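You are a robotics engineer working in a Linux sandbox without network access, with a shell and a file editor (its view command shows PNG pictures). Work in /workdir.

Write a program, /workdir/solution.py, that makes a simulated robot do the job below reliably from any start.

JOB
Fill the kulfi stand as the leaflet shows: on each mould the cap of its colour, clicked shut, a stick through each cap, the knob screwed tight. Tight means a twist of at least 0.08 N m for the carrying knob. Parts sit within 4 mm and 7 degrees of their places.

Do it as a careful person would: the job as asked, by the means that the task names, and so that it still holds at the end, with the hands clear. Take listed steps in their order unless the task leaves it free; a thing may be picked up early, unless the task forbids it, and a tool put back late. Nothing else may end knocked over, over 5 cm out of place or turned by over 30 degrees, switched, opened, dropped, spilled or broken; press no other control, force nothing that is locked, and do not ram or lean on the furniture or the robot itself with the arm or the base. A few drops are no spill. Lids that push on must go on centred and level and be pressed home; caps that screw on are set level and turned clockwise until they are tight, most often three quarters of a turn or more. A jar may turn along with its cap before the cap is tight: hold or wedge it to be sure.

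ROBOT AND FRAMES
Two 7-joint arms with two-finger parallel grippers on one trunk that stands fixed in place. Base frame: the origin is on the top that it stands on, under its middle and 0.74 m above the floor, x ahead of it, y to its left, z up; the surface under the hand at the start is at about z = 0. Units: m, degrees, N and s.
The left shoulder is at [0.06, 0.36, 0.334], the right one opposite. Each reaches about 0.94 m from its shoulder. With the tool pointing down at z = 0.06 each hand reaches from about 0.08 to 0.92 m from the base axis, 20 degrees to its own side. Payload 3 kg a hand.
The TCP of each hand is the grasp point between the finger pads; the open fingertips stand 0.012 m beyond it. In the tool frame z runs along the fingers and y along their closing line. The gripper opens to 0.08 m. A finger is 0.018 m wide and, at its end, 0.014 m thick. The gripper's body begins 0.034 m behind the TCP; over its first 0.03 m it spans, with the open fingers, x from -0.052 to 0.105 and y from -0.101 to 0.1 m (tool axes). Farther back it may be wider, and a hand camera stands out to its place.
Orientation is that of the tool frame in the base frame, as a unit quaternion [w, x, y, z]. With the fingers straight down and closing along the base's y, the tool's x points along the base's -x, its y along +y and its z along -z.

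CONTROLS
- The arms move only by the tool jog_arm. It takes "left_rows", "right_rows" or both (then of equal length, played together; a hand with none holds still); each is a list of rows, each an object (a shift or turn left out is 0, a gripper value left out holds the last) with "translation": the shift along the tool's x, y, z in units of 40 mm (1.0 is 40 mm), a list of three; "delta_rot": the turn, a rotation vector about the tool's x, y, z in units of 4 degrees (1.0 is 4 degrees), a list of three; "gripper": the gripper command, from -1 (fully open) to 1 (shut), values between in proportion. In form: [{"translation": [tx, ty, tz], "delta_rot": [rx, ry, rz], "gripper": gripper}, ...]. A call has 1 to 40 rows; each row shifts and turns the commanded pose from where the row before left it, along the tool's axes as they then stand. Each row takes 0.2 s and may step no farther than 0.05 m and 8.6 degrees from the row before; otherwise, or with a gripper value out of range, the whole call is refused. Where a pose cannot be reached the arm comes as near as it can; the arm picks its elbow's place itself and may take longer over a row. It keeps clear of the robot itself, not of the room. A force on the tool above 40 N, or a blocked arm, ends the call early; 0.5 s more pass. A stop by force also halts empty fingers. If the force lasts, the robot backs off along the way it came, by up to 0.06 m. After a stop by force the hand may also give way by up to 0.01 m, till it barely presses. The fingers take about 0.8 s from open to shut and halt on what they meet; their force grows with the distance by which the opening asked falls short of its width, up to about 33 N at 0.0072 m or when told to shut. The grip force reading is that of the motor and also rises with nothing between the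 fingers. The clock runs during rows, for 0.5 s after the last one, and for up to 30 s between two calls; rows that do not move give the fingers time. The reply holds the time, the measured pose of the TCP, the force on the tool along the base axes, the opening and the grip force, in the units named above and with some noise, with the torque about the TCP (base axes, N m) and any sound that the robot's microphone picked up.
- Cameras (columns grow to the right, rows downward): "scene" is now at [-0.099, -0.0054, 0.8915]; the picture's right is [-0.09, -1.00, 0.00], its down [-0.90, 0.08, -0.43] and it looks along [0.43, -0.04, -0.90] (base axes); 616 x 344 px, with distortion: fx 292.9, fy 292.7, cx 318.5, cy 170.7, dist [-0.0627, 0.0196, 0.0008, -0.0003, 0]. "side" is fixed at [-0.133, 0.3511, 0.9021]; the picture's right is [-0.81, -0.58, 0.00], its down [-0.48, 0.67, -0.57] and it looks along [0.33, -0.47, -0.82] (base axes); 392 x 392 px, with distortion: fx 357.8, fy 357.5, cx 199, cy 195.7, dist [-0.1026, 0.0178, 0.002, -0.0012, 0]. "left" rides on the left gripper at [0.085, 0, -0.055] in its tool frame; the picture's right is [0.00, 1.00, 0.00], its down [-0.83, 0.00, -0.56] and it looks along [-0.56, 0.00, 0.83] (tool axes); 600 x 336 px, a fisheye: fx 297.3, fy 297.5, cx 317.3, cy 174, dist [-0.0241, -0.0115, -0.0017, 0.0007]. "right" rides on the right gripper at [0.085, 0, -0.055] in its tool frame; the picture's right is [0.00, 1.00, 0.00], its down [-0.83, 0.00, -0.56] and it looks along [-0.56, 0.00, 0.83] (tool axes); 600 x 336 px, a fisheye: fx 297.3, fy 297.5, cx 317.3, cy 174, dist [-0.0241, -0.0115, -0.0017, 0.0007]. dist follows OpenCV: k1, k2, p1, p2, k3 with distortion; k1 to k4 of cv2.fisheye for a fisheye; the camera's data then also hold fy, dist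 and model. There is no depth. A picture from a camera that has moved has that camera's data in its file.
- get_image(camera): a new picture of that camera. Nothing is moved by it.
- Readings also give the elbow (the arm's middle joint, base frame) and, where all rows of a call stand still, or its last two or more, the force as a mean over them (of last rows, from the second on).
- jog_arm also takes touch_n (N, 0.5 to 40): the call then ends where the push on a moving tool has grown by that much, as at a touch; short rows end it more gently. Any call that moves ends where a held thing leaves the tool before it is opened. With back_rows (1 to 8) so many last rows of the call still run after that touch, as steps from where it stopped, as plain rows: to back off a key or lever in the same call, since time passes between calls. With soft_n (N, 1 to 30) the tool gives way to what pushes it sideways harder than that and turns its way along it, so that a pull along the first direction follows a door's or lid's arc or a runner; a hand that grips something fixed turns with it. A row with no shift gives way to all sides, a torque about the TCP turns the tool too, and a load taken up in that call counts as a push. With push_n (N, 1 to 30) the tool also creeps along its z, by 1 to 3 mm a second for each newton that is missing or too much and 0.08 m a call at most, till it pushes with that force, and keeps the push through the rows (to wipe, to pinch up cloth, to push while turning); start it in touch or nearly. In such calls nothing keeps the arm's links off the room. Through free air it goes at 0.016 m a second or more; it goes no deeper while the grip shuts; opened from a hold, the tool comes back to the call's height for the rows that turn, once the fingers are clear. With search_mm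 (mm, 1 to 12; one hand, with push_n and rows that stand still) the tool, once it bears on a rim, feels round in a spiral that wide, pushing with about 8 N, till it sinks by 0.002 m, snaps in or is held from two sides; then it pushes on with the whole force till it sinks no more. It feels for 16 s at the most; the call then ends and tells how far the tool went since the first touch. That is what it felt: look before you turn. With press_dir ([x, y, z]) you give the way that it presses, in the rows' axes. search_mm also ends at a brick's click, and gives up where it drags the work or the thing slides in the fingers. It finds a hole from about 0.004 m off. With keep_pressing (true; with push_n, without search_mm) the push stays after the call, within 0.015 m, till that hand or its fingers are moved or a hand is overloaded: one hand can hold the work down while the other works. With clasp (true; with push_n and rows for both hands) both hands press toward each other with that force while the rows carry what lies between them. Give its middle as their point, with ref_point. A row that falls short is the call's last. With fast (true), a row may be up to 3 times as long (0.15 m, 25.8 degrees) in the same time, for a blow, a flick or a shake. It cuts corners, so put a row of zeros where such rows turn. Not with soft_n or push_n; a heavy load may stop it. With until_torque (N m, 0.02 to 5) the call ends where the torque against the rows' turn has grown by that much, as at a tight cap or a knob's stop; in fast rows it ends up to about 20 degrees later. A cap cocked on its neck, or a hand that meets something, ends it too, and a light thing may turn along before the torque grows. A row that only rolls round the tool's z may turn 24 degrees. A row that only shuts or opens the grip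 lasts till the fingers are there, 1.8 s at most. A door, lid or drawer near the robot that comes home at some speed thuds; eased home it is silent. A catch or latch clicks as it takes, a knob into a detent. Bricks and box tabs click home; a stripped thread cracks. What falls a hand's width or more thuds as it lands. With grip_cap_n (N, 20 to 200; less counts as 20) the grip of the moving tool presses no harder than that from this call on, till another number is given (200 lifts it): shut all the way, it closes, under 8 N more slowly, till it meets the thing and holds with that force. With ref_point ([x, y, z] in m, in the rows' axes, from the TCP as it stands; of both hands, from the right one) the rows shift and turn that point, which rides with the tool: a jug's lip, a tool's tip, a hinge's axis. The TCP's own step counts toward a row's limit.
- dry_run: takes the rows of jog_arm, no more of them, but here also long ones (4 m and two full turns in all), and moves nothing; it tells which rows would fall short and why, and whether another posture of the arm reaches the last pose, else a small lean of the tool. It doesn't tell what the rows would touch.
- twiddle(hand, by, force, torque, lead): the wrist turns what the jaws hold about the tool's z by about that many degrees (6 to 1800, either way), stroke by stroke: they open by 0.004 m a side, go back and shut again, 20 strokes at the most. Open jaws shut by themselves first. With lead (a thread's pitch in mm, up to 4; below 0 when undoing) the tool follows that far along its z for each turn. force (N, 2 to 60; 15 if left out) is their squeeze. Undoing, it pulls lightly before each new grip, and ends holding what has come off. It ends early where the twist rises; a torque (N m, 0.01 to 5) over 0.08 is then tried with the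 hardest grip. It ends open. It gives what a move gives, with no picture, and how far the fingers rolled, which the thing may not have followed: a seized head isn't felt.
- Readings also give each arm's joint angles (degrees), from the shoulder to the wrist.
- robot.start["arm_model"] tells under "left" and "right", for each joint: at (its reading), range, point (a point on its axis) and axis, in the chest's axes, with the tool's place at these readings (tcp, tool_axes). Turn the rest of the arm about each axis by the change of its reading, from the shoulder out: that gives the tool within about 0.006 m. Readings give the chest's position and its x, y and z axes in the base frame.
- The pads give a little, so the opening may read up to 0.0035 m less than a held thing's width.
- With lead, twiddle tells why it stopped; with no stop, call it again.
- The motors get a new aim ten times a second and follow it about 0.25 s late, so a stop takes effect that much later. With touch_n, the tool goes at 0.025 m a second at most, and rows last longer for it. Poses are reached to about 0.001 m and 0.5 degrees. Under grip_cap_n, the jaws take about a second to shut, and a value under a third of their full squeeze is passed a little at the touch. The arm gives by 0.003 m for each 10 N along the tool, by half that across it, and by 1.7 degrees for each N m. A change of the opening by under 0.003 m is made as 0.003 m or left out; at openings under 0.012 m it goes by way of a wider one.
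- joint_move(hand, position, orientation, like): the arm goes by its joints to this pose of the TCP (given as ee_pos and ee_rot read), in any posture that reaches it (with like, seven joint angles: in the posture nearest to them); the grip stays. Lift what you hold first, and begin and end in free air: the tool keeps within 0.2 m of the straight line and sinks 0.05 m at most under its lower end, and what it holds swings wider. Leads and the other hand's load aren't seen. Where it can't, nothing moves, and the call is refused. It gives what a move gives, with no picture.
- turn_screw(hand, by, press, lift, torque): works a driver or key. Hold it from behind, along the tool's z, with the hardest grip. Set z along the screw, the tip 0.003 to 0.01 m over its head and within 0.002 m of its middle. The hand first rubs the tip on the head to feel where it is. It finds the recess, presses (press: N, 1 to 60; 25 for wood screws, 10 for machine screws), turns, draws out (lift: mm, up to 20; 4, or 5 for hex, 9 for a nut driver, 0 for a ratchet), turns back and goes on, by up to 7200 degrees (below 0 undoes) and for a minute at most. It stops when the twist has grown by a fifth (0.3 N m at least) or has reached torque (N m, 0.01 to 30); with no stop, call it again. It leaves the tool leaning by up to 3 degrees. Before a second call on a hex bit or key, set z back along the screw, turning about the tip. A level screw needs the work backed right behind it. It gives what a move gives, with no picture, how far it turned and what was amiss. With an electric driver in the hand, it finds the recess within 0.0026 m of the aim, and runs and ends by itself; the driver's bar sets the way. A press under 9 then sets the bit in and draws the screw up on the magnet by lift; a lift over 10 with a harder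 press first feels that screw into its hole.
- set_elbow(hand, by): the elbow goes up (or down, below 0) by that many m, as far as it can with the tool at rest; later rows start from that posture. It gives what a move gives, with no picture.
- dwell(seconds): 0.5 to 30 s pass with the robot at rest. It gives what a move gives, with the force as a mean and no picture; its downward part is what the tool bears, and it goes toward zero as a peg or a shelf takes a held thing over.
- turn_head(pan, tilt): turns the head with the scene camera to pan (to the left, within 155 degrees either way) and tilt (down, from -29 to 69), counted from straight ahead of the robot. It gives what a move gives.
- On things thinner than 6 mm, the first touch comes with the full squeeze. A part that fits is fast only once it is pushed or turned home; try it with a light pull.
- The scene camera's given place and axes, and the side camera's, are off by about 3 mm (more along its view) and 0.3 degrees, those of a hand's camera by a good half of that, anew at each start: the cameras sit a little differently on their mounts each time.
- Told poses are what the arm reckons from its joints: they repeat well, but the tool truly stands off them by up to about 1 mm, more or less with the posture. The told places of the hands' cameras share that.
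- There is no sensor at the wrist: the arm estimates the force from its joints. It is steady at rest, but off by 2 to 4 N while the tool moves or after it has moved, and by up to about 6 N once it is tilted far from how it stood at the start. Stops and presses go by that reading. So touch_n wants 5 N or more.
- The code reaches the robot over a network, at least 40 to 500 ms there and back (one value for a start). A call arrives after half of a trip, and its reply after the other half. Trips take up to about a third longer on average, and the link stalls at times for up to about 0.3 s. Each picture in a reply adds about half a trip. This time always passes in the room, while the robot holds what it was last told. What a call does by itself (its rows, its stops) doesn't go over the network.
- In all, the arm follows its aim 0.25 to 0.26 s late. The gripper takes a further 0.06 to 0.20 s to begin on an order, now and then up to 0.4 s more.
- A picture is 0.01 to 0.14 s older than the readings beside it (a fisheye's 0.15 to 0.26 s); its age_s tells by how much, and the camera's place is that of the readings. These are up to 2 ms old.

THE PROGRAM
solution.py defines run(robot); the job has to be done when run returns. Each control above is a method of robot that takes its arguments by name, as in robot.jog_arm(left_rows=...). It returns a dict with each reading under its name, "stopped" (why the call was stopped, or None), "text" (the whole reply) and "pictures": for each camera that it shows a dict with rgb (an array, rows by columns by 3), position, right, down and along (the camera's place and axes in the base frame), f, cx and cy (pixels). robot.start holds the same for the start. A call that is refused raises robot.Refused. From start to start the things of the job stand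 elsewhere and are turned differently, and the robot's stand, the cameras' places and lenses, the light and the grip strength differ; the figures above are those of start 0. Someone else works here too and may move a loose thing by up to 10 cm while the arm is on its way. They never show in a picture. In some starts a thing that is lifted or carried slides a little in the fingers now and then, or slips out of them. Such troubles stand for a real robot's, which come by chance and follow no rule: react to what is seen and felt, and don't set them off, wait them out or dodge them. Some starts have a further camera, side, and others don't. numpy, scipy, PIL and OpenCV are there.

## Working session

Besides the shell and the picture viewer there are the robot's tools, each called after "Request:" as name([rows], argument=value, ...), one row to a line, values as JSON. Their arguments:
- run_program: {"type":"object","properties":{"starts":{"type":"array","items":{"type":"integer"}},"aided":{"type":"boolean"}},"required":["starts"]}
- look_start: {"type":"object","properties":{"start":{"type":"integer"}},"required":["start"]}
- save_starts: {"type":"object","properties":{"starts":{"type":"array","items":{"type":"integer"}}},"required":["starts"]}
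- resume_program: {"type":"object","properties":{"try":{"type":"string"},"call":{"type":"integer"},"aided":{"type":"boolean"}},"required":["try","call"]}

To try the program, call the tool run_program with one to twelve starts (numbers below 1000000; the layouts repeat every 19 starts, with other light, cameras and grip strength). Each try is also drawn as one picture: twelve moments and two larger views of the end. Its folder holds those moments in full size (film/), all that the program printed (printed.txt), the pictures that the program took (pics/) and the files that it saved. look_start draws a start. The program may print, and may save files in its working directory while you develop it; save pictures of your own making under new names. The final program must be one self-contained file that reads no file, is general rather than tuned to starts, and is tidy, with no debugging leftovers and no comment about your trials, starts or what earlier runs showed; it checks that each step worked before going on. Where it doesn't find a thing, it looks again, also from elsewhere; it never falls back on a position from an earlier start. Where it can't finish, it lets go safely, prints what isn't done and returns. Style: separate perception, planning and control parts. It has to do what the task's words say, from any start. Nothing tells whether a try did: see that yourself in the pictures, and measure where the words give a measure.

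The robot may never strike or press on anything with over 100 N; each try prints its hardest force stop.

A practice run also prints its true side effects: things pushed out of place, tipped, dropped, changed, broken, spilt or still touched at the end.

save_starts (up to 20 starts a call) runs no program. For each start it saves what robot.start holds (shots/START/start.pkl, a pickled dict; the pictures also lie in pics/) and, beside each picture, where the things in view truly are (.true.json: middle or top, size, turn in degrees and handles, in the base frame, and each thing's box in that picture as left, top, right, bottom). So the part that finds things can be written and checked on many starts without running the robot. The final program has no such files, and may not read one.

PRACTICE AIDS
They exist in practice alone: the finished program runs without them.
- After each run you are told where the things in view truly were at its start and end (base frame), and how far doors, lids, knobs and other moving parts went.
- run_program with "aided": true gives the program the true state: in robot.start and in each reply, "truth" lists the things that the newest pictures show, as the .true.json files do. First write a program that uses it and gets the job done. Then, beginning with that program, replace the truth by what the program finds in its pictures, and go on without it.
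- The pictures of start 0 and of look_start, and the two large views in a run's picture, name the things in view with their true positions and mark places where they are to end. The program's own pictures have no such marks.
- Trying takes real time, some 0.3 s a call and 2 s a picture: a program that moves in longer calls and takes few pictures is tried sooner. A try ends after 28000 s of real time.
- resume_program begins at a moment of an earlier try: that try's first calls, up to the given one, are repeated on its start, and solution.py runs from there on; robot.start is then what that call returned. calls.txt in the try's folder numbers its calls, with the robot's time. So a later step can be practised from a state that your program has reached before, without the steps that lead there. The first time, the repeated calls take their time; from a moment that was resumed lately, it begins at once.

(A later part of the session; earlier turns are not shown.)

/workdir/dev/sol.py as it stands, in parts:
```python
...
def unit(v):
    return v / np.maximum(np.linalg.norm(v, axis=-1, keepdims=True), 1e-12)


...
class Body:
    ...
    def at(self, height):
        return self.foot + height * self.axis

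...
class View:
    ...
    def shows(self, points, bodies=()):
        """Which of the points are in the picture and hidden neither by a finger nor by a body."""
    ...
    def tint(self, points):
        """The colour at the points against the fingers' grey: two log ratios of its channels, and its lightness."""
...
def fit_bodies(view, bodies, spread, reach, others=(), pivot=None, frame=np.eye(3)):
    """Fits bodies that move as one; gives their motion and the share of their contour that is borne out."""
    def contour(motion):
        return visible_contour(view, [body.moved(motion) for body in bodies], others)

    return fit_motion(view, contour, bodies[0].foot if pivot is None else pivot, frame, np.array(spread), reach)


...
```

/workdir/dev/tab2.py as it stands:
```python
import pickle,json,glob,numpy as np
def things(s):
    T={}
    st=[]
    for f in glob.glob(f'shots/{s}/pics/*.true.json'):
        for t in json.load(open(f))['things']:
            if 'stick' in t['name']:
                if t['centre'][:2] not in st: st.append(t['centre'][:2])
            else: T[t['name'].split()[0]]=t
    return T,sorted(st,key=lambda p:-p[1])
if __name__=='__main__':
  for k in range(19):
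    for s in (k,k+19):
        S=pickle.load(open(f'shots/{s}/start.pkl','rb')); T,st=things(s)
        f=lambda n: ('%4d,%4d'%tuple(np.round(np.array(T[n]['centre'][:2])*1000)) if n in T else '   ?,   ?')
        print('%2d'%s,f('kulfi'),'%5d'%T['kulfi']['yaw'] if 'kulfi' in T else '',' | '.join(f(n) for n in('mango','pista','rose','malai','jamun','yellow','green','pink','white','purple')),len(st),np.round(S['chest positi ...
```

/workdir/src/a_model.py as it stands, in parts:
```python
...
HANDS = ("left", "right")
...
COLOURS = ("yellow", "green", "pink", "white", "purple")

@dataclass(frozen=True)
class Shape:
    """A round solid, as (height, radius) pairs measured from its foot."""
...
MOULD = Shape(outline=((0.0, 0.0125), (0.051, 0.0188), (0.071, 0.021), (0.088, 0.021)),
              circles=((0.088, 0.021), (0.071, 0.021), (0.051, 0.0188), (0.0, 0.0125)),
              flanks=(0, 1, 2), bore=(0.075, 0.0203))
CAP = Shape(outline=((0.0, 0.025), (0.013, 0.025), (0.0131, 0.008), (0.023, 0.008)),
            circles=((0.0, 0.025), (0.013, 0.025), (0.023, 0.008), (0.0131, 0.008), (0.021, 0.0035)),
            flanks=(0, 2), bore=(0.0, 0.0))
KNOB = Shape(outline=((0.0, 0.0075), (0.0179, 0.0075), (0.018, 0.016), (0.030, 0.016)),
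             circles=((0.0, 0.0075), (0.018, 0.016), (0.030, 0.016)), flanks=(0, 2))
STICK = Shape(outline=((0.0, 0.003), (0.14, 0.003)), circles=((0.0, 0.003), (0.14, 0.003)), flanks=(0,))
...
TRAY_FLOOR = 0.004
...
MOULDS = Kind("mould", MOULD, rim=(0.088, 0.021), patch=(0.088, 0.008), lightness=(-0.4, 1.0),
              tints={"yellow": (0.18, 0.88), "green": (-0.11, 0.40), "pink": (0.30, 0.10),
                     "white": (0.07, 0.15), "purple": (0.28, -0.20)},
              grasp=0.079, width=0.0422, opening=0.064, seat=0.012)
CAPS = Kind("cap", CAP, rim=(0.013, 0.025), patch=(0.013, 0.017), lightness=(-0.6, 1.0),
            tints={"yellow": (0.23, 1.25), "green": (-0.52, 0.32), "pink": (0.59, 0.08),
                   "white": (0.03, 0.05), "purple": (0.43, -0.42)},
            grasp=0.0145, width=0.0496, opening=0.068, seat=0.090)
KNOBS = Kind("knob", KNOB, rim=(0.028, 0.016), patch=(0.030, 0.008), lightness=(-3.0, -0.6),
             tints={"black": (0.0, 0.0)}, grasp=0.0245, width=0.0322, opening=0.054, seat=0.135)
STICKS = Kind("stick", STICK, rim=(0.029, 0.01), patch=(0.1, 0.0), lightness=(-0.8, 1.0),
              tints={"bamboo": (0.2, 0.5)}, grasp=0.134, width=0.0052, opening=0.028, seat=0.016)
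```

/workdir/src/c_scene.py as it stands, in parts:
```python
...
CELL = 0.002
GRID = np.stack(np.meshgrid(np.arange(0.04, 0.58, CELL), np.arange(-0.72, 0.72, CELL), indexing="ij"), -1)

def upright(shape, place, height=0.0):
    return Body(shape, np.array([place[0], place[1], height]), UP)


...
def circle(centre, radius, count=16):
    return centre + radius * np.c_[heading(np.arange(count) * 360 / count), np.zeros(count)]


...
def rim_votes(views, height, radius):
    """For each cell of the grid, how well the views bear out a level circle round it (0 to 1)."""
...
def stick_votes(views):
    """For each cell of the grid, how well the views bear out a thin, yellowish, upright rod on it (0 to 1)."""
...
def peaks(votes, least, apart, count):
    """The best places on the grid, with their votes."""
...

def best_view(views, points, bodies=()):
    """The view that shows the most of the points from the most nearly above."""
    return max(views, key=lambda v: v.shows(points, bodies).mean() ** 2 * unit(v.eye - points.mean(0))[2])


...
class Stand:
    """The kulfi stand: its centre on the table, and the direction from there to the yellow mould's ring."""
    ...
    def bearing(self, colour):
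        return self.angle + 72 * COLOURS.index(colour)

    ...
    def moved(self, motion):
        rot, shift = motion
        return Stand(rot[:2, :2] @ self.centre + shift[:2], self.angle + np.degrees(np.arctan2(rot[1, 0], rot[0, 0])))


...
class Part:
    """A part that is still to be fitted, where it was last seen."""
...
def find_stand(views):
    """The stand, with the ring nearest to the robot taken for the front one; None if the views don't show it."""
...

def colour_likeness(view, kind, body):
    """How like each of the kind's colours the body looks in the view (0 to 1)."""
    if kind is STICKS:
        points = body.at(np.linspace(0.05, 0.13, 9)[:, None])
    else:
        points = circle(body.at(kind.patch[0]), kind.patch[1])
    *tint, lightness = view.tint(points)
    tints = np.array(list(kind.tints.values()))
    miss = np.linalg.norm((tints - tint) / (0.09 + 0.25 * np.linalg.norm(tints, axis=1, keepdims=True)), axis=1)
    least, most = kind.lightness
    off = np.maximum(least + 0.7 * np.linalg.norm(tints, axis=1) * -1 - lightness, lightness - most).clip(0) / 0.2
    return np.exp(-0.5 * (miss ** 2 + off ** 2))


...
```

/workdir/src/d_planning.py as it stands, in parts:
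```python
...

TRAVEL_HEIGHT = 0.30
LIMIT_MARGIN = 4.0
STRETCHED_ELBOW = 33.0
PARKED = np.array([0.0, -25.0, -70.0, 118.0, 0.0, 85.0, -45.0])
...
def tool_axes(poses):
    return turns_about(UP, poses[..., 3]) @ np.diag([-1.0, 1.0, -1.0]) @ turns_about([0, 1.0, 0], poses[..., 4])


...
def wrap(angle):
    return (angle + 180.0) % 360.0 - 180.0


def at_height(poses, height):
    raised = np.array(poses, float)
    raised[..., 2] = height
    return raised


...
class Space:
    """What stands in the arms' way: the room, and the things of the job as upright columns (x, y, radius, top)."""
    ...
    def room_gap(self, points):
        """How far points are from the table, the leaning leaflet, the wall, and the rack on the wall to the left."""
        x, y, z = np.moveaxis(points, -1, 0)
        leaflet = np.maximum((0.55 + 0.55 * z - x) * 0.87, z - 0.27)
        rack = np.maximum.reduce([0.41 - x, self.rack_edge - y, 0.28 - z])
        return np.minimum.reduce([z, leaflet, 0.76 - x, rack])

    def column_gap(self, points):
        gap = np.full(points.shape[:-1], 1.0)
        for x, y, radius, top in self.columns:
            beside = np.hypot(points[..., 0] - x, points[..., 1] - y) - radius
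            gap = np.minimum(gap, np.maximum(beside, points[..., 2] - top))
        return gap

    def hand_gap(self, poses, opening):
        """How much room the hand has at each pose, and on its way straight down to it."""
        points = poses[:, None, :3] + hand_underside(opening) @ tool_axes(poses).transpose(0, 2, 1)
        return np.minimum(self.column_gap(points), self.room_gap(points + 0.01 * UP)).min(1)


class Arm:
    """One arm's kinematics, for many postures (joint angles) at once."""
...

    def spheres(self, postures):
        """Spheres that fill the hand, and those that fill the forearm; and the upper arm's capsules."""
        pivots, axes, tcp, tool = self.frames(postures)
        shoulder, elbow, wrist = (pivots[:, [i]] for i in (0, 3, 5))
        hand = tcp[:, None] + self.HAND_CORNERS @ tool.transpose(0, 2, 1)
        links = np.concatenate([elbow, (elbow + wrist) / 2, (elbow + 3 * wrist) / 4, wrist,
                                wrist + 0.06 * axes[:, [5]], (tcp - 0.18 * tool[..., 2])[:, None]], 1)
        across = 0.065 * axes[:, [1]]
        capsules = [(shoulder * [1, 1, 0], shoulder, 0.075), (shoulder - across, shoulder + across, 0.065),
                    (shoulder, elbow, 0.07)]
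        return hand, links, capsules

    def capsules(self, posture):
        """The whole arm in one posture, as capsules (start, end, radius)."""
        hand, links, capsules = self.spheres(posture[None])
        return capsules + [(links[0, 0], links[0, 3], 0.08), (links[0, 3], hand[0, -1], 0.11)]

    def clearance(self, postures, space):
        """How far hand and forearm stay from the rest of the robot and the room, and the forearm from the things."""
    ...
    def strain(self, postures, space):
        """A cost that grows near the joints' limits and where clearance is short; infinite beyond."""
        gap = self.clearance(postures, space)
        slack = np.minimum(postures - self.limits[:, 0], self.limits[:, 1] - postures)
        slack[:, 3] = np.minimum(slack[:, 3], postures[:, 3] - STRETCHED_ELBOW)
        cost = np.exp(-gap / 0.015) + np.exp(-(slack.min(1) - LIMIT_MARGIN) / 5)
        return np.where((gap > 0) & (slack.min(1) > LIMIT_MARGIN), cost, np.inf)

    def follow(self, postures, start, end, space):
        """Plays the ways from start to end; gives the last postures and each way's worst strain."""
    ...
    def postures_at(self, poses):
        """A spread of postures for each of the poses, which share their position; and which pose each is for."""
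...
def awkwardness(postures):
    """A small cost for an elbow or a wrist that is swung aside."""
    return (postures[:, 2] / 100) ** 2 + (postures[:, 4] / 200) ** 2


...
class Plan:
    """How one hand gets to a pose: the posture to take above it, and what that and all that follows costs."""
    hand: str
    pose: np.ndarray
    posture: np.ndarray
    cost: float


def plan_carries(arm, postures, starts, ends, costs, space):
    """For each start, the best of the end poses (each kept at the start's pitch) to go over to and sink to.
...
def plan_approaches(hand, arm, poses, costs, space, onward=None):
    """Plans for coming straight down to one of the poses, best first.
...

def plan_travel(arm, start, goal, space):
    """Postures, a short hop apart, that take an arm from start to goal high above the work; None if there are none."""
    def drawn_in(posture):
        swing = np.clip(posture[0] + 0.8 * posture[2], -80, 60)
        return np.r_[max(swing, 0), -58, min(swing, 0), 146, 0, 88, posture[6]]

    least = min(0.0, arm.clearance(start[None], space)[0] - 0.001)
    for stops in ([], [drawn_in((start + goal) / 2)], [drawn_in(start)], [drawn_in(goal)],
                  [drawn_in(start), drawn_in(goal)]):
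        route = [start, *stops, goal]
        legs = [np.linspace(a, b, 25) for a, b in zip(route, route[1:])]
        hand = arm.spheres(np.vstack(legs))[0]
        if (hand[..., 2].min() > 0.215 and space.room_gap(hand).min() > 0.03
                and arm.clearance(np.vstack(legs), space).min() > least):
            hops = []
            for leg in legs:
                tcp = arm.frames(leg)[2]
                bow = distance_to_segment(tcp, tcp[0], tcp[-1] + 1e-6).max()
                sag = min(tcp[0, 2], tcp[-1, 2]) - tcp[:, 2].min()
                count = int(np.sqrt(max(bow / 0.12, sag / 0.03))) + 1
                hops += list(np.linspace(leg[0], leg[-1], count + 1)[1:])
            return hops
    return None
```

```bash
cd /workdir; python3 - <<'E'
s=open('src/c_scene.py').read()
a=s.index('def colour_likeness')
s=s[:a]+'''def patch_of(kind, body):
    """Points at which a part shows its colour."""
    if kind is STICKS:
        return body.at(np.linspace(0.05, 0.13, 9)[:, None])
    return circle(body.at(kind.patch[0]), kind.patch[1])


def colour_likeness(view, kind, points):
    """How like each of the kind's colours the view is at the points (0 to 1)."""
    *tint, lightness = view.tint(points)
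    tints = np.array(list(kind.tints.values()))
    depth = np.linalg.norm(tints, axis=1)
    miss = np.linalg.norm(tints - tint, axis=1) / (0.09 + 0.27 * depth)
    off = np.maximum(kind.lightness[0] - 0.7 * depth - lightness, lightness - kind.lightness[1]).clip(0) / 0.2
    return np.exp(-0.5 * (miss ** 2 + off ** 2))


def find_parts(views, kind, colours, known):
    """The upright parts of a kind and of these colours that the views show, beside the known bodies."""
    votes = rim_votes(views, TRAY_FLOOR - 0.001 + kind.rim[0], kind.rim[1])
    if kind is STICKS:
        votes = np.sqrt(votes * stick_votes(views))
    votes = votes * (GRID[..., 0] < 0.53)
    for body in known:
        votes = votes * (np.linalg.norm(GRID - body.foot[:2], axis=2) > body.shape.radius + kind.rim[1] - 0.005)
    bodies, scores = [], []
    for place, vote in peaks(votes, 0.3, 1.5 * kind.rim[1], 20):
        bodies.append(upright(kind.shape, place, TRAY_FLOOR))
        patch = patch_of(kind, bodies[-1])
        weights = np.array([view.shows(patch, known).all() * unit(view.eye - patch[0])[2] ** 4 for view in views])
        likeness = np.array([colour_likeness(view, kind, patch) for view in views])
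        likeness = np.exp(weights @ np.log(likeness + 0.05) / (weights.sum() + 1e-6)) * (weights.sum() > 0.1)
        scores.append(vote * likeness[[list(kind.tints).index(colour) for colour in colours]])
    scores = np.reshape(scores, (len(bodies), len(colours)))
    return [Part(kind, colours[j], bodies[i]) for i, j in zip(*linear_sum_assignment(-scores))
            if scores[i, j] > LEAST_SCORE]


class Scene:
    """Where the stand and the loose parts were last seen, and what is on the stand."""

    def __init__(self):
        self.stand = None
        self.loose = []
        self.fitted = []

    def home(self, kind, colour):
        return upright(kind.shape, self.stand.place(colour), kind.seat)

    def assembly(self):
        return self.stand.bodies() + [self.home(*step) for step in self.fitted] if self.stand else []

    def loose_bodies(self, without=None):
        return [body for part in self.loose if part is not without for body in part.bodies()]

    def candidates(self, kind, colour):
        return [part for part in self.loose if part.kind is kind and (kind is STICKS or part.colour == colour)]

    def take_survey(self, views):
        """Finds the stand and all loose parts anew."""
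        stand = find_stand(views)
        if stand and self.stand:
            stand.angle += 72 * round((self.stand.angle - stand.angle) / 72)
        self.stand, self.loose = stand or self.stand, []
        for kind in (CAPS, MOULDS, STICKS, KNOBS):
            colours = [colour if colour in kind.tints else next(iter(kind.tints))
                       for step_kind, colour in STEPS if step_kind is kind and (kind, colour) not in self.fitted]
            if colours:
                self.loose += find_parts(views, kind, colours, self.assembly() + self.loose_bodies())

    def track_part(self, view, part):
        """Sharpens a loose part's place; tells whether it is still there."""
        others = self.assembly() + self.loose_bodies(without=part)
        motion, support = fit_bodies(view, part.bodies(), [0.003, 0.003, 0.0015, 0, 0, 0], 10, others)
        body = part.body.moved(motion)
        likeness = colour_likeness(view, part.kind, patch_of(part.kind, body))
        if support < LEAST_SUPPORT or likeness[list(part.kind.tints).index(part.colour)] < 0.25:
            return False
        part.body = upright(body.shape, body.foot, np.clip(body.foot[2], 0.0, TRAY_FLOOR))
        return True

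    def track_stand(self, view, held=()):
        """Sharpens the stand's place; tells whether it is still there."""
        motion, support = fit_bodies(view, self.assembly(), [0.003, 0.003, 0, 0, 0, 3.0], 10,
                                     [*held, *self.loose_bodies()])
        if support >= LEAST_SUPPORT:
            self.stand = self.stand.moved(motion)
        return support >= LEAST_SUPPORT

    def locate(self, view, body, held=()):
        """Where a body of the assembly truly is, and the fit's support."""
        others = [other for other in self.assembly()
                  if other.shape is not body.shape or np.linalg.norm(other.foot - body.foot) > 0.01]
        motion, support = fit_bodies(view, [body], [0.001, 0.001, 0, 0, 0, 0], 6, [*held, *others])
        return body.moved(motion), support


def track_held(view, body):
    """Where a part now sits between the fingers, having been where body says; None if it can't be made out."""
    fits = [fit_bodies(view, [body], [slide, 0.0004, slide, 0.2, turn, 0], reach, pivot=view.tcp, frame=view.tool)
            for slide, turn, reach in ((0.001, 0.7, 8), (0.004, 5.0, 30))]
    motion, support = fits[fits[1][1] > fits[0][1] + 0.04]
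    return body.moved(motion) if support >= LEAST_SUPPORT else None
'''
s=s.replace('''GRID = np''','''LEAST_SCORE = 0.27
LEAST_SUPPORT = 0.27
GRID = np''',1)
a=s.index('def best_view'); b=s.index('@dataclass\nclass Stand')
s=s[:a]+s[b:]
open('src/c_scene.py','w').write(s)
open('src/a_model.py','a').write('''
# The job's steps in the leaflet's order: a kind of part, and the colour of its place.
STEPS = ([(MOULDS, colour) for colour in COLOURS] + [(CAPS, colour) for colour in COLOURS] + [(KNOBS, "black")]
         + [(STICKS, colour) for colour in COLOURS])
''')
s=open('src/d_planning.py').read()
s=s.replace('''    least = min(0.0, arm.clearance(start[None], space)[0] - 0.001)
''','''    def room(postures):
        hand = arm.spheres(postures)[0]
        return min(hand[..., 2].min() - 0.215, space.room_gap(hand).min() - 0.03, arm.clearance(postures, space).min())

    least = min(0.0, room(start[None]) - 0.002)
''').replace('''        hand = arm.spheres(np.vstack(legs))[0]
        if (hand[..., 2].min() > 0.215 and space.room_gap(hand).min() > 0.03
                and arm.clearance(np.vstack(legs), space).min() > least):
''','''        if room(np.vstack(legs)) > least:
''')
s=s.replace('''        for x, y, radius, top in self.columns:
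            beside = np.hypot(points[..., 0] - x, points[..., 1] - y) - radius
            gap = np.minimum(gap, np.maximum(beside, points[..., 2] - top))
''','''        lowest = points[..., 2].min(initial=1.0)
        for x, y, radius, top in self.columns:
            if top > lowest - 0.12:
                beside = np.hypot(points[..., 0] - x, points[..., 1] - y) - radius
                gap = np.minimum(gap, np.maximum(beside, points[..., 2] - top))
''')
s+='''

def pose_for(grip, foot, yaw):
    """The pose at which a part (grip: where it is in the tool's axes) stands upright with its foot at that point."""
    pose = np.array([0.0, 0.0, 0.0, yaw, np.degrees(np.arctan2(grip.axis[0], -grip.axis[2]))])
    pose[:3] = foot - tool_axes(pose) @ grip.foot
    return pose


def grasp_poses(kind, body, yaws, pitch):
    """Poses that take an upright part; a tipped hand holds it higher, for its fingers' corners to clear the floor."""
    point = body.at(kind.grasp + 0.009 * abs(np.sin(np.radians(pitch))))
    return np.array([[*point, yaw, pitch] for yaw in yaws])


def seat_poses(kind, colour, stand, grip, space):
    """Poses that have the held part home with room for the hand to let go, and a cost for each."""
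    if kind is KNOBS:
        yaws, costs = np.arange(0.0, 360.0, 36.0) + stand.angle, np.zeros(10)
    else:
        yaws, costs = stand.bearing(colour) + np.array([180.0, 165.0, 195.0]), np.array([0.0, 0.3, 0.3])
    poses = np.array([pose_for(grip, np.r_[stand.place(colour), kind.seat], wrap(yaw)) for yaw in yaws])
    roomy = space.hand_gap(poses, kind.opening) > 0.002
    return poses[roomy], costs[roomy]


def carrying(poses, kind):
    """The poses raised so far that a held part clears all that stands on the table."""
    return at_height(poses, CARRY_HEIGHT + kind.grasp)


def plan_pick(arms, scene, part, colour, in_use):
    """The best plan for taking a part so that it can be brought to that colour's place; None if there is none."""
    kind, space, plans = part.kind, Space(scene.assembly() + scene.loose_bodies(part), scene.stand), []
    for pitch in (0.0, -14.0, 14.0, -26.0, 26.0):
        poses = grasp_poses(kind, part.body, np.arange(-180.0, 180.0, 15.0), pitch)
        gaps = space.hand_gap(poses, kind.opening)
        axes = tool_axes(poses[0])
        grip = part.body.moved((axes.T, -axes.T @ poses[0, :3]))
        ends, costs = seat_poses(kind, colour, scene.stand, grip, space)
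        if not len(ends) or gaps.max() < 0.004:
            continue
        for hand in sorted(arms, key=lambda side: side != in_use):
            arm = arms[hand]

            def onward(postures, starts):
                postures, lift = arm.follow(postures, starts, carrying(starts, kind), space)
                return lift + plan_carries(arm, postures, carrying(starts, kind), ends, costs, space)[1]

            extra = np.exp(-gaps / 0.008) * 2 + abs(pitch) / 10 + 0.8 * (hand != in_use)
            plans += plan_approaches(hand, arm, poses[gaps >= 0.004], extra[gaps >= 0.004], space, onward)[:1]
            if plans and min(plan.cost for plan in plans) < 1.2 + abs(pitch) / 10:
                return min(plans, key=lambda plan: plan.cost)
        if plans and min(plan.cost for plan in plans) < 2.6 + abs(pitch) / 10:
            break
    return min(plans, key=lambda plan: plan.cost, default=None)


def plan_view(arm, place, space):
    """A posture with the hand at the place and its camera looking about straight down; None if there is none."""
    poses = np.array([[*place, yaw, 29.0] for yaw in (0.0, -20.0, 20.0)])
    postures, index = arm.postures_at(poses)
    cost = arm.strain(postures, space) + awkwardness(postures) + (index > 0) if len(index) else [np.inf]
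    return postures[np.argmin(cost)] if np.isfinite(cost).any() else None
'''
s=s.replace('TRAVEL_HEIGHT = 0.30\n','TRAVEL_HEIGHT = 0.30  # of the TCP, where an empty hand arrives over its aim\nCARRY_HEIGHT = 0.185  # of a carried part\'s foot\n')
open('src/d_planning.py','w').write(s)
E
cd dev; cat > t3.py <<'E'
from vt import *
from tab2 import things
names=dict(mango=0,pista=1,rose=2,malai=3,jamun=4)
def truth_scene(s):
    T,st=things(s); sc=Scene(); sc.stand=Stand(np.array(T['kulfi']['centre'][:2]),(T['kulfi']['yaw']-90-144)%72+144.)
    for n,k in names.items(): sc.loose.append(Part(MOULDS,COLOURS[k],upright(MOULD,T[n]['centre'],T[n]['foot_top_z'][0])))
    for n in COLOURS: sc.loose.append(Part(CAPS,n,upright(CAP,T[n]['centre'],0.004)))
    y,p=np.array(T['yellow']['centre']),np.array(T['pink']['centre']); sc.loose.append(Part(KNOBS,'black',upright(KNOB,y+0.1035*unit(y-p),0.004)))
    for x in st: sc.loose.append(Part(STICKS,'bamboo',upright(STICK,x,0.004)))
    return sc
if __name__=='__main__':
  for s in map(int,sys.argv[1:]):
    S=pickle.load(open(f'shots/{s}/start.pkl','rb')); sc=truth_scene(s)
    arms={h:Arm(S['arm_model'][h],np.array(S['chest position'])) for h in HANDS}
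    for h,o in(('left','right'),('right','left')): arms[h].neighbours+=arms[o].capsules(PARKED)
    use='right'; out=[]; t=time.time()
    for kind,c in STEPS:
        part=sc.candidates(kind,c)[0]; pl=plan_pick(arms,sc,part,c,use)
        if pl is None: out.append('NONE')
        else: use=pl.hand; out.append('%s%s:%.1f'%(use[0],'%+d'%pl.pose[4] if pl.pose[4] else '',pl.cost))
        sc.loose.remove(part); sc.fitted.append((kind,c))
    print(s,' '.join(out[:5]),'|',' '.join(out[5:10]),'|',out[10],'|',' '.join(out[11:]),'%.0fs'%(time.time()-t),flush=True)
E
cd ..; (OMP_NUM_THREADS=1 python3 dev/t3.py 0 1 2 3 4 5 6 7 8 9 > /tmp/a.txt 2>&1 &) ; sleep 1; OMP_NUM_THREADS=1 python3 dev/t3.py 10 11 12 13 14 15 16 17 18 > /tmp/b.txt 2>&1; sleep 15; cat /tmp/a.txt /tmp/b.txt
```

```text
0 r:0.5 r:0.9 r:0.2 r:0.0 r:2.0 | NONE l:3.8 l:1.0 l:0.4 r-26:8.1 | r-14:3.6 | r:1.0 r:1.2 r:0.6 r:0.5 r:1.4 7s
1 r:0.1 l:1.9 r:0.9 r:0.0 r-14:3.9 | l:1.5 l:1.3 l:1.0 l:0.3 l:0.5 | l-14:1.6 | l:0.2 l:0.7 l:0.3 r:1.4 r:2.6 7s
2 r:0.3 r:0.7 r:0.2 r:0.0 r:1.4 | l-14:4.8 l:0.7 l:1.0 l:0.4 l-26:3.6 | r+14:4.2 | r:0.4 r:0.9 r:0.5 r:0.4 r:1.0 8s
3 r:0.2 r:0.2 r:0.1 r:0.1 r:0.5 | l:1.8 l:1.1 l:1.0 l:0.3 l-14:2.0 | r:3.9 | r:0.4 r:0.3 r:0.3 r:0.5 r:0.5 7s
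4 r:0.1 r-14:2.1 r:0.1 r:0.0 r-14:3.0 | l:1.7 l:1.6 l:1.0 l:0.3 l:0.4 | l:0.6 | l:0.2 l:1.2 l:0.1 r:1.3 r:1.5 7s
5 r:0.1 l:1.6 r:0.9 r:0.1 r-14:2.8 | l:1.5 l:0.7 l:1.1 l:0.3 l:0.5 | l-14:1.6 | l:0.2 l:0.3 l:0.4 r:1.5 r:1.2 7s
6 r:0.1 l:1.9 r:0.9 r:0.0 r:2.3 | l:1.6 l:1.6 l:0.9 l:0.3 l-14:2.1 | l-14:1.9 | l:0.2 l:0.7 l:0.1 r:1.4 r:2.5 8s
7 r:0.5 l:1.8 r-14:2.4 r:0.1 r-26:3.7 | r:2.3 l:2.8 l:0.9 l:0.5 l:1.7 | l:0.6 | l:1.0 l:0.7 l:0.2 l:0.2 l:0.9 8s
8 r:0.2 r-14:2.1 r:0.1 r:0.0 r:1.6 | l:1.9 l:1.6 l:1.1 l:0.3 l-14:2.0 | l-26:3.0 | l:0.2 l:1.1 r:1.2 r:0.5 r:1.3 9s
9 r:0.1 r-14:1.8 r:0.1 r:0.0 r:2.1 | l:1.8 l:1.6 l:1.0 l:0.3 l:0.6 | l-14:1.7 | l:0.2 r:1.3 r:0.6 r:0.8 r:1.1 7s
10 r:0.9 l:3.6 r-14:2.5 l:1.2 r-14:3.6 | l:2.7 l:1.8 l:1.1 l:0.5 l:2.4 | l:0.6 | l:0.9 l:1.0 l:0.2 l:0.2 l:1.1 8s
11 r:0.1 l:1.6 r:0.9 r:0.0 r:1.6 | l:1.9 l:0.8 l:1.2 l:0.3 l:0.5 | l:0.6 | l:0.2 l:0.4 l:0.2 r:1.5 r:1.2 7s
12 r:0.2 l:2.6 r:0.9 r:0.0 r-26:5.0 | l:1.7 l:1.3 l:0.8 l:0.5 l:1.4 | l:0.4 | l:0.3 r:1.1 r:0.5 r:0.9 r:1.4 9s
13 r:0.2 l-14:3.7 r:1.0 r:0.1 r-14:2.4 | l:1.6 l:1.4 l:1.0 l:0.3 l:0.5 | l:0.4 | l:0.2 r:0.9 r:0.3 r:0.5 r:0.6 8s
14 r:1.1 r:0.9 r:0.1 r:0.1 r:1.1 | l:1.8 l:1.1 l:1.2 l:0.4 l-26:4.0 | r+14:4.8 | l:1.0 l:1.3 r:1.6 r:0.8 r:0.7 9s
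15 r:0.2 r:0.2 r:0.1 r:0.1 r:1.8 | l:1.6 l:1.4 l:0.8 l:0.3 l-14:1.9 | l-26:3.1 | l:0.2 r:1.1 r:0.3 r:0.5 r:0.8 9s
16 r:0.4 l:3.1 r-14:2.9 r:0.1 r-14:3.3 | r:2.3 l-14:4.3 l:1.0 l:0.6 NONE | l:0.6 | l:0.7 r:0.9 r:0.2 r:0.5 r:1.6 10s
17 r:0.1 l:1.9 r:0.9 r:0.0 r:1.6 | l:1.8 l:1.4 l:1.1 l:0.3 l:0.5 | l-14:1.7 | l:0.2 l:0.6 l:0.2 r:1.4 r:1.4 7s
18 r:0.2 r:0.3 r:0.1 r:0.1 r:3.5 | l-14:4.5 l:0.9 l:1.0 l:0.3 l-26:4.2 | r+14:4.8 | r:0.5 r:0.8 r:0.6 r:0.6 r:1.4 8s
```

```bash
cd /workdir; cat > dev/t11.py <<'E'
from vt import *
from t3 import truth_scene
for s,n in ((0,5),(16,9),(0,9),(18,10)):
    S=pickle.load(open(f'shots/{s}/start.pkl','rb')); sc=truth_scene(s)
    arms={h:Arm(S['arm_model'][h],np.array(S['chest position'])) for h in HANDS}
    for h,o in(('left','right'),('right','left')): arms[h].neighbours+=arms[o].capsules(PARKED)
    for kind,c in STEPS[:n]: sc.loose.remove(sc.candidates(kind,c)[0]); sc.fitted.append((kind,c))
    kind,c=STEPS[n]; part=sc.candidates(kind,c)[0]; space=Space(sc.assembly()+sc.loose_bodies(part),sc.stand); print(s,kind.name,c,part.body.foot)
    for pitch in (0,-14,14):
        poses=grasp_poses(kind,part.body,np.arange(-180.,180,15),pitch); gaps=space.hand_gap(poses,kind.opening); axes=tool_axes(poses[0]); grip=part.body.moved((axes.T,-axes.T@poses[0,:3]))
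        ends,costs=seat_poses(kind,c,sc.stand,grip,space); print(' pitch',pitch,'ends',len(ends),ends[:1],'gaps',(gaps*1000).round().astype(int).tolist())
        for h,arm in arms.items():
            P=poses[gaps>0.004]
            if not len(P): continue
            q,i=arm.postures_at(P); 
            if not len(q): print('   ',h,'no ik'); continue
            st=arm.strain(q,space); ok=np.isfinite(st); msg=f'ik {len(q)} ok {ok.sum()}'
            if ok.any():
                q,P2=q[ok],P[i[ok]]; _,r=arm.follow(q,P2,at_height(P2,0.3),space); ok=np.isfinite(r); msg+=f' rise {ok.sum()} {r.min():.1f}'
                if ok.any() and len(ends):
                    q,P2=q[ok],P2[ok]; q2,l=arm.follow(q,P2,carrying(P2,kind),space); g,cc=plan_carries(arm,q2,carrying(P2,kind),ends,costs,space); msg+=f' carry {np.isfinite(cc).sum()} {cc.min():.1f} {q[np.argmin(r[ok])].round()}'
            if len(ends):
                qe,_=arm.postures_at(ends); msg+=' end %.1f'%(arm.strain(qe,space).min() if len(qe) else np.inf)
            print('   ',h,msg)
E
python3 dev/t11.py
```

```text
0 cap yellow [ 0.337 -0.384  0.004]
 pitch 0 ends 3 [[ 0.2785 -0.0712  0.1045 -7.      0.    ]] gaps [0, -1, -1, -1, 11, 0, 0, 1, 1, 4, 14, 6, 5, 5, 7, 13, 11, 0, 0, 1, 1, 4, 7, 1]
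    left ik 342 ok 121 rise 0 inf end 0.0
    right ik 531 ok 230 rise 0 inf end 0.1
 pitch -14 ends 3 [[  0.2785  -0.0712   0.1067  -7.     -14.    ]] gaps [-3, -3, -3, -3, 4, -1, 0, 1, 1, 1, 1, 1, 1, 1, 1, 1, 1, -4, -6, -6, -2, -3, 0, -3]
 pitch 14 ends 0 [] gaps [5, 1, 7, 1, 14, -1, 0, 1, 1, 1, 12, 8, 5, 4, 6, 13, 4, -1, 0, 2, 1, 12, 7, 4]
    left ik 312 ok 87 rise 86 0.0
    right ik 716 ok 148 rise 54 0.7
16 cap purple [ 0.256 -0.268  0.004]
 pitch 0 ends 1 [[  0.3181   0.1763   0.1045 -58.       0.    ]] gaps [16, 16, 16, 16, 10, 2, 3, 5, 16, 16, 16, 16, 16, 16, 16, 16, 10, 2, 3, 5, 16, 16, 16, 16]
    left ik 840 ok 248 rise 245 0.0 carry 50 1.6 [ 73.  46.   0. 100.  -0.  35. -77.] end 0.3
    right ik 1200 ok 225 rise 0 inf end 0.1
 pitch -14 ends 3 [[  0.3181   0.1763   0.1067 -58.     -14.    ]] gaps [-1, 0, 2, 9, 6, 1, 3, 9, 17, 17, 17, 17, 17, 17, 17, 17, 15, 4, 3, 3, 12, 5, 0, 0]
    left ik 750 ok 312 rise 302 0.0 carry 7 3.7 [ 70.  44.   2. 104.  24.  28. -85.] end 0.1
    right ik 830 ok 57 rise 0 inf end 0.0
 pitch 14 ends 0 [] gaps [17, 17, 17, 17, 15, 4, 3, 3, 12, 7, 7, 7, 7, 7, 7, 12, 6, 1, 3, 9, 17, 17, 17, 17]
    left ik 1014 ok 477 rise 464 0.0
    right ik 1127 ok 81 rise 0 inf
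0 cap purple [ 0.264 -0.483  0.004]
 pitch 0 ends 1 [[  0.3298  -0.0162   0.1045 -79.       0.    ]] gaps [16, 16, 16, 16, 11, 3, 3, 5, 16, 16, 16, 16, 16, 16, 16, 16, 11, 3, 3, 5, 16, 16, 16, 16]
    left no ik
    right ik 1200 ok 366 rise 0 inf end 0.0
 pitch -14 ends 3 [[  0.3298  -0.0162   0.1067 -79.     -14.    ]] gaps [-1, 0, 2, 9, 6, 2, 4, 8, 17, 17, 17, 17, 17, 17, 17, 17, 16, 4, 3, 3, 12, 6, 0, 0]
    left no ik
    right ik 896 ok 160 rise 0 inf end 0.0
 pitch 14 ends 0 [] gaps [17, 17, 17, 17, 16, 4, 3, 3, 12, 8, 7, 7, 7, 7, 7, 12, 6, 2, 4, 8, 17, 17, 17, 17]
    left no ik
    right ik 1186 ok 254 rise 0 inf
18 knob black [ 0.3218 -0.4818  0.004 ]
 pitch 0 ends 10 [[  0.403   -0.086    0.1595 148.       0.    ]] gaps [0, 4, 2, 20, -1, 4, 1, 8, 3, 24, 27, 27, 27, 27, 27, 24, -1, 4, 1, 8, 3, 20, 0, 2]
    left no ik
    right ik 660 ok 276 rise 41 1.0 carry 21 1.1 [ -97.  -74.  110.  164.  106.   70. -126.] end 0.0
 pitch -14 ends 10 [[  0.403   -0.086    0.1617 148.     -14.    ]] gaps [-1, 0, 2, 13, 0, 4, 1, 8, 8, 27, 27, 27, 27, 27, 27, 27, 8, 4, 2, 8, 3, 13, 0, 2]
    left no ik
    right ik 775 ok 266 rise 61 0.5 carry 60 0.3 [  43.   24.  -55.  160.   58.   32. -204.] end 0.0
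 pitch 14 ends 10 [[  0.403   -0.086    0.1617 148.      14.    ]] gaps [9, 12, 11, 20, 8, 4, 2, 8, 3, 17, 23, 27, 27, 27, 27, 17, 0, 4, 1, 8, 8, 20, 6, 12]
    left no ik
    right ik 1074 ok 511 rise 251 0.5 carry 251 0.2 [ 28.  17. -42. 162.  39.  24. -23.] end 0.0
```

```bash
cd /workdir; python3 - <<'E'
s=open('src/d_planning.py').read()
a=s.index('    postures, index = arm.postures_at(poses)\n    cost = costs[index]'); b=s.index('def plan_travel')
s=s[:a]+'''    postures, index = arm.postures_at(poses)
    cost = costs[index] + awkwardness(postures) + arm.strain(postures, space)
    keep = np.argsort(cost)[:min(700, np.isfinite(cost).sum())]
    if not len(keep):
        return []
    postures, poses, cost = postures[keep], poses[index[keep]], cost[keep]
    over = at_height(poses, HOVER_HEIGHT)
    entries, rise = arm.follow(postures, poses, over, space)
    entries, leave = arm.follow(entries, over, arm.at_ease(at_height(poses, TRAVEL_HEIGHT)), space)
    cost = cost + np.maximum(rise, leave)
    keep = np.argsort(cost)[:min(300, np.isfinite(cost).sum())]
    if onward and len(keep):
        cost[keep] += onward(postures[keep], poses[keep])
    return [Plan(hand, poses[i], entries[i], cost[i]) for i in sorted(keep, key=cost.__getitem__) if cost[i] < np.inf]


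'''+s[b:]
s=s.replace('''    def spheres(self''','''    def at_ease(self, poses):
        """The poses, drawn a little towards the arm's base or pushed away from it where they are far or near."""
        flat = poses[..., :2] - self.base[:2]
        radius = np.linalg.norm(flat, axis=-1, keepdims=True)
        eased = np.array(poses, float)
        eased[..., :2] += flat / radius * np.clip(np.clip(radius, 0.36, 0.66) - radius, -0.1, 0.05)
        return eased

    def spheres(self''')
s=s.replace("TRAVEL_HEIGHT = 0.30  # of the TCP, where an empty hand arrives over its aim\n","TRAVEL_HEIGHT = 0.31  # of the TCP, where a hand begins and ends a move by the joints\nHOVER_HEIGHT = 0.22   # of the TCP, where an empty hand is clear of all things\n")
s=s.replace("How one hand gets to a pose: the posture to take above it","How one hand gets to a pose: the posture to travel to")
open('src/d_planning.py','w').write(s)
E
(OMP_NUM_THREADS=1 python3 dev/t3.py 0 1 2 3 4 5 6 7 8 9 > /tmp/a.txt 2>&1 &) ; sleep 1; OMP_NUM_THREADS=1 python3 dev/t3.py 10 11 12 13 14 15 16 17 18 > /tmp/b.txt 2>&1; sleep 15; cat /tmp/a.txt /tmp/b.txt
```

```text
0 r:0.5 r:0.9 r:0.2 r:0.0 r:2.0 | l:2.6 l:1.9 l:1.0 l:0.4 r-26:8.1 | r-14:3.6 | r:1.0 r:1.2 r:0.6 r:0.5 r:1.3 14s
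1 r:0.1 l:1.8 r:0.9 r:0.0 r-14:4.0 | l:1.5 l:1.3 l:1.0 l:0.3 l:0.5 | l:0.5 | l:0.2 l:0.7 l:0.2 r:1.4 r:2.4 15s
2 r:0.3 r:0.7 r:0.3 r:0.0 r:1.4 | l:1.9 l:0.8 l:1.0 l:0.4 l-26:4.2 | r+14:4.3 | r:0.4 r:0.9 r:0.5 r:0.4 r:0.8 17s
3 r:0.2 r:0.2 r:0.1 r:0.1 r:0.5 | l:1.8 l:1.1 l:1.0 l:0.3 l-14:2.2 | r:3.9 | r:0.4 r:0.3 r:0.3 r:0.5 r:0.5 14s
4 r:0.1 l:2.3 r:0.9 r:0.0 r-14:3.0 | l:1.7 l:1.6 l:1.0 l:0.3 l:0.5 | l:0.4 | l:0.2 l:1.2 l:0.1 r:1.3 r:1.0 16s
5 r:0.1 l:1.6 r:0.9 r:0.1 r-14:2.8 | l:1.5 l:0.7 l:1.1 l:0.3 l:0.5 | l:0.5 | l:0.2 l:0.3 l:0.4 r:1.5 r:1.2 15s
6 r:0.1 l:1.8 r:0.9 r:0.0 r:2.3 | l:1.6 l:1.6 l:0.9 l:0.3 l:0.7 | l-14:1.8 | l:0.2 l:0.7 l:0.1 r:1.4 r:2.3 14s
7 r:0.5 l:1.7 r-14:2.4 r:0.1 r-26:3.6 | r:2.3 l:2.7 l:0.9 l:0.5 l:1.7 | l:0.6 | l:1.0 l:0.7 l:0.2 l:0.2 l:0.9 15s
8 r:0.2 r:0.5 r:0.1 r:0.0 r:1.6 | l:1.9 l:1.6 l:1.1 l:0.3 l-14:2.2 | l-26:3.0 | l:0.2 l:1.1 r:1.2 r:0.5 r:1.1 16s
9 r:0.1 r-14:1.8 r:0.1 r:0.0 r:2.1 | l:1.8 l:1.6 l:1.0 l:0.3 l:0.6 | l:0.5 | l:0.2 r:1.3 r:0.6 r:0.8 r:1.0 15s
10 r:0.9 l:3.0 r-14:2.5 r:0.3 r-14:2.7 | l:2.7 l:1.7 l:1.1 l:0.5 l:2.4 | l:0.6 | l:0.9 l:1.0 l:0.2 l:0.2 l:1.1 14s
11 r:0.1 l:1.5 r:0.9 r:0.0 r:1.6 | l:1.9 l:0.8 l:1.2 l:0.3 l:0.5 | l:0.4 | l:0.2 l:0.4 l:0.2 r:1.5 r:1.2 16s
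12 r:0.2 l:2.5 r:0.9 r:0.0 r-26:4.8 | l:1.7 l:1.3 l:0.8 l:0.5 l:1.4 | l:0.4 | l:0.3 r:1.1 r:0.5 r:0.9 r:1.2 17s
13 r:0.2 l:3.1 r:1.0 r:0.1 r-14:2.4 | l:1.6 l:1.4 l:1.0 l:0.3 l:0.5 | l:0.4 | l:0.2 r:0.9 r:0.3 r:0.5 r:0.6 17s
14 r:1.1 r:0.9 r:0.1 r:0.1 r:1.1 | l:1.8 l:1.6 l:1.2 l:0.4 NONE | r+14:4.8 | l:1.0 l:1.2 r:1.7 r:0.8 r:0.7 16s
15 r:0.2 r:0.2 r:0.1 r:0.1 r:1.8 | l:1.6 l:1.4 l:0.8 l:0.3 l-14:2.1 | l-26:3.1 | l:0.2 r:1.1 r:0.3 r:0.5 r:0.7 18s
16 r:0.4 l:2.8 r-14:2.9 r:0.0 r-14:3.2 | r:2.3 l:2.3 l:1.0 l:0.6 l:2.6 | l:0.6 | l:0.7 r:0.9 r:0.2 r:0.5 r:1.1 17s
17 r:0.1 l:1.9 r:0.9 r:0.0 r:1.6 | l:1.8 l:1.4 l:1.1 l:0.3 l:0.5 | l-14:1.7 | l:0.2 l:0.6 l:0.2 r:1.4 r:1.3 15s
18 r:0.2 r:0.3 r:0.1 r:0.1 r:3.5 | l:1.8 l:1.1 l:1.0 l:0.3 NONE | r+14:4.8 | r:0.5 r:0.8 r:0.6 r:0.6 r:1.3 15s
```

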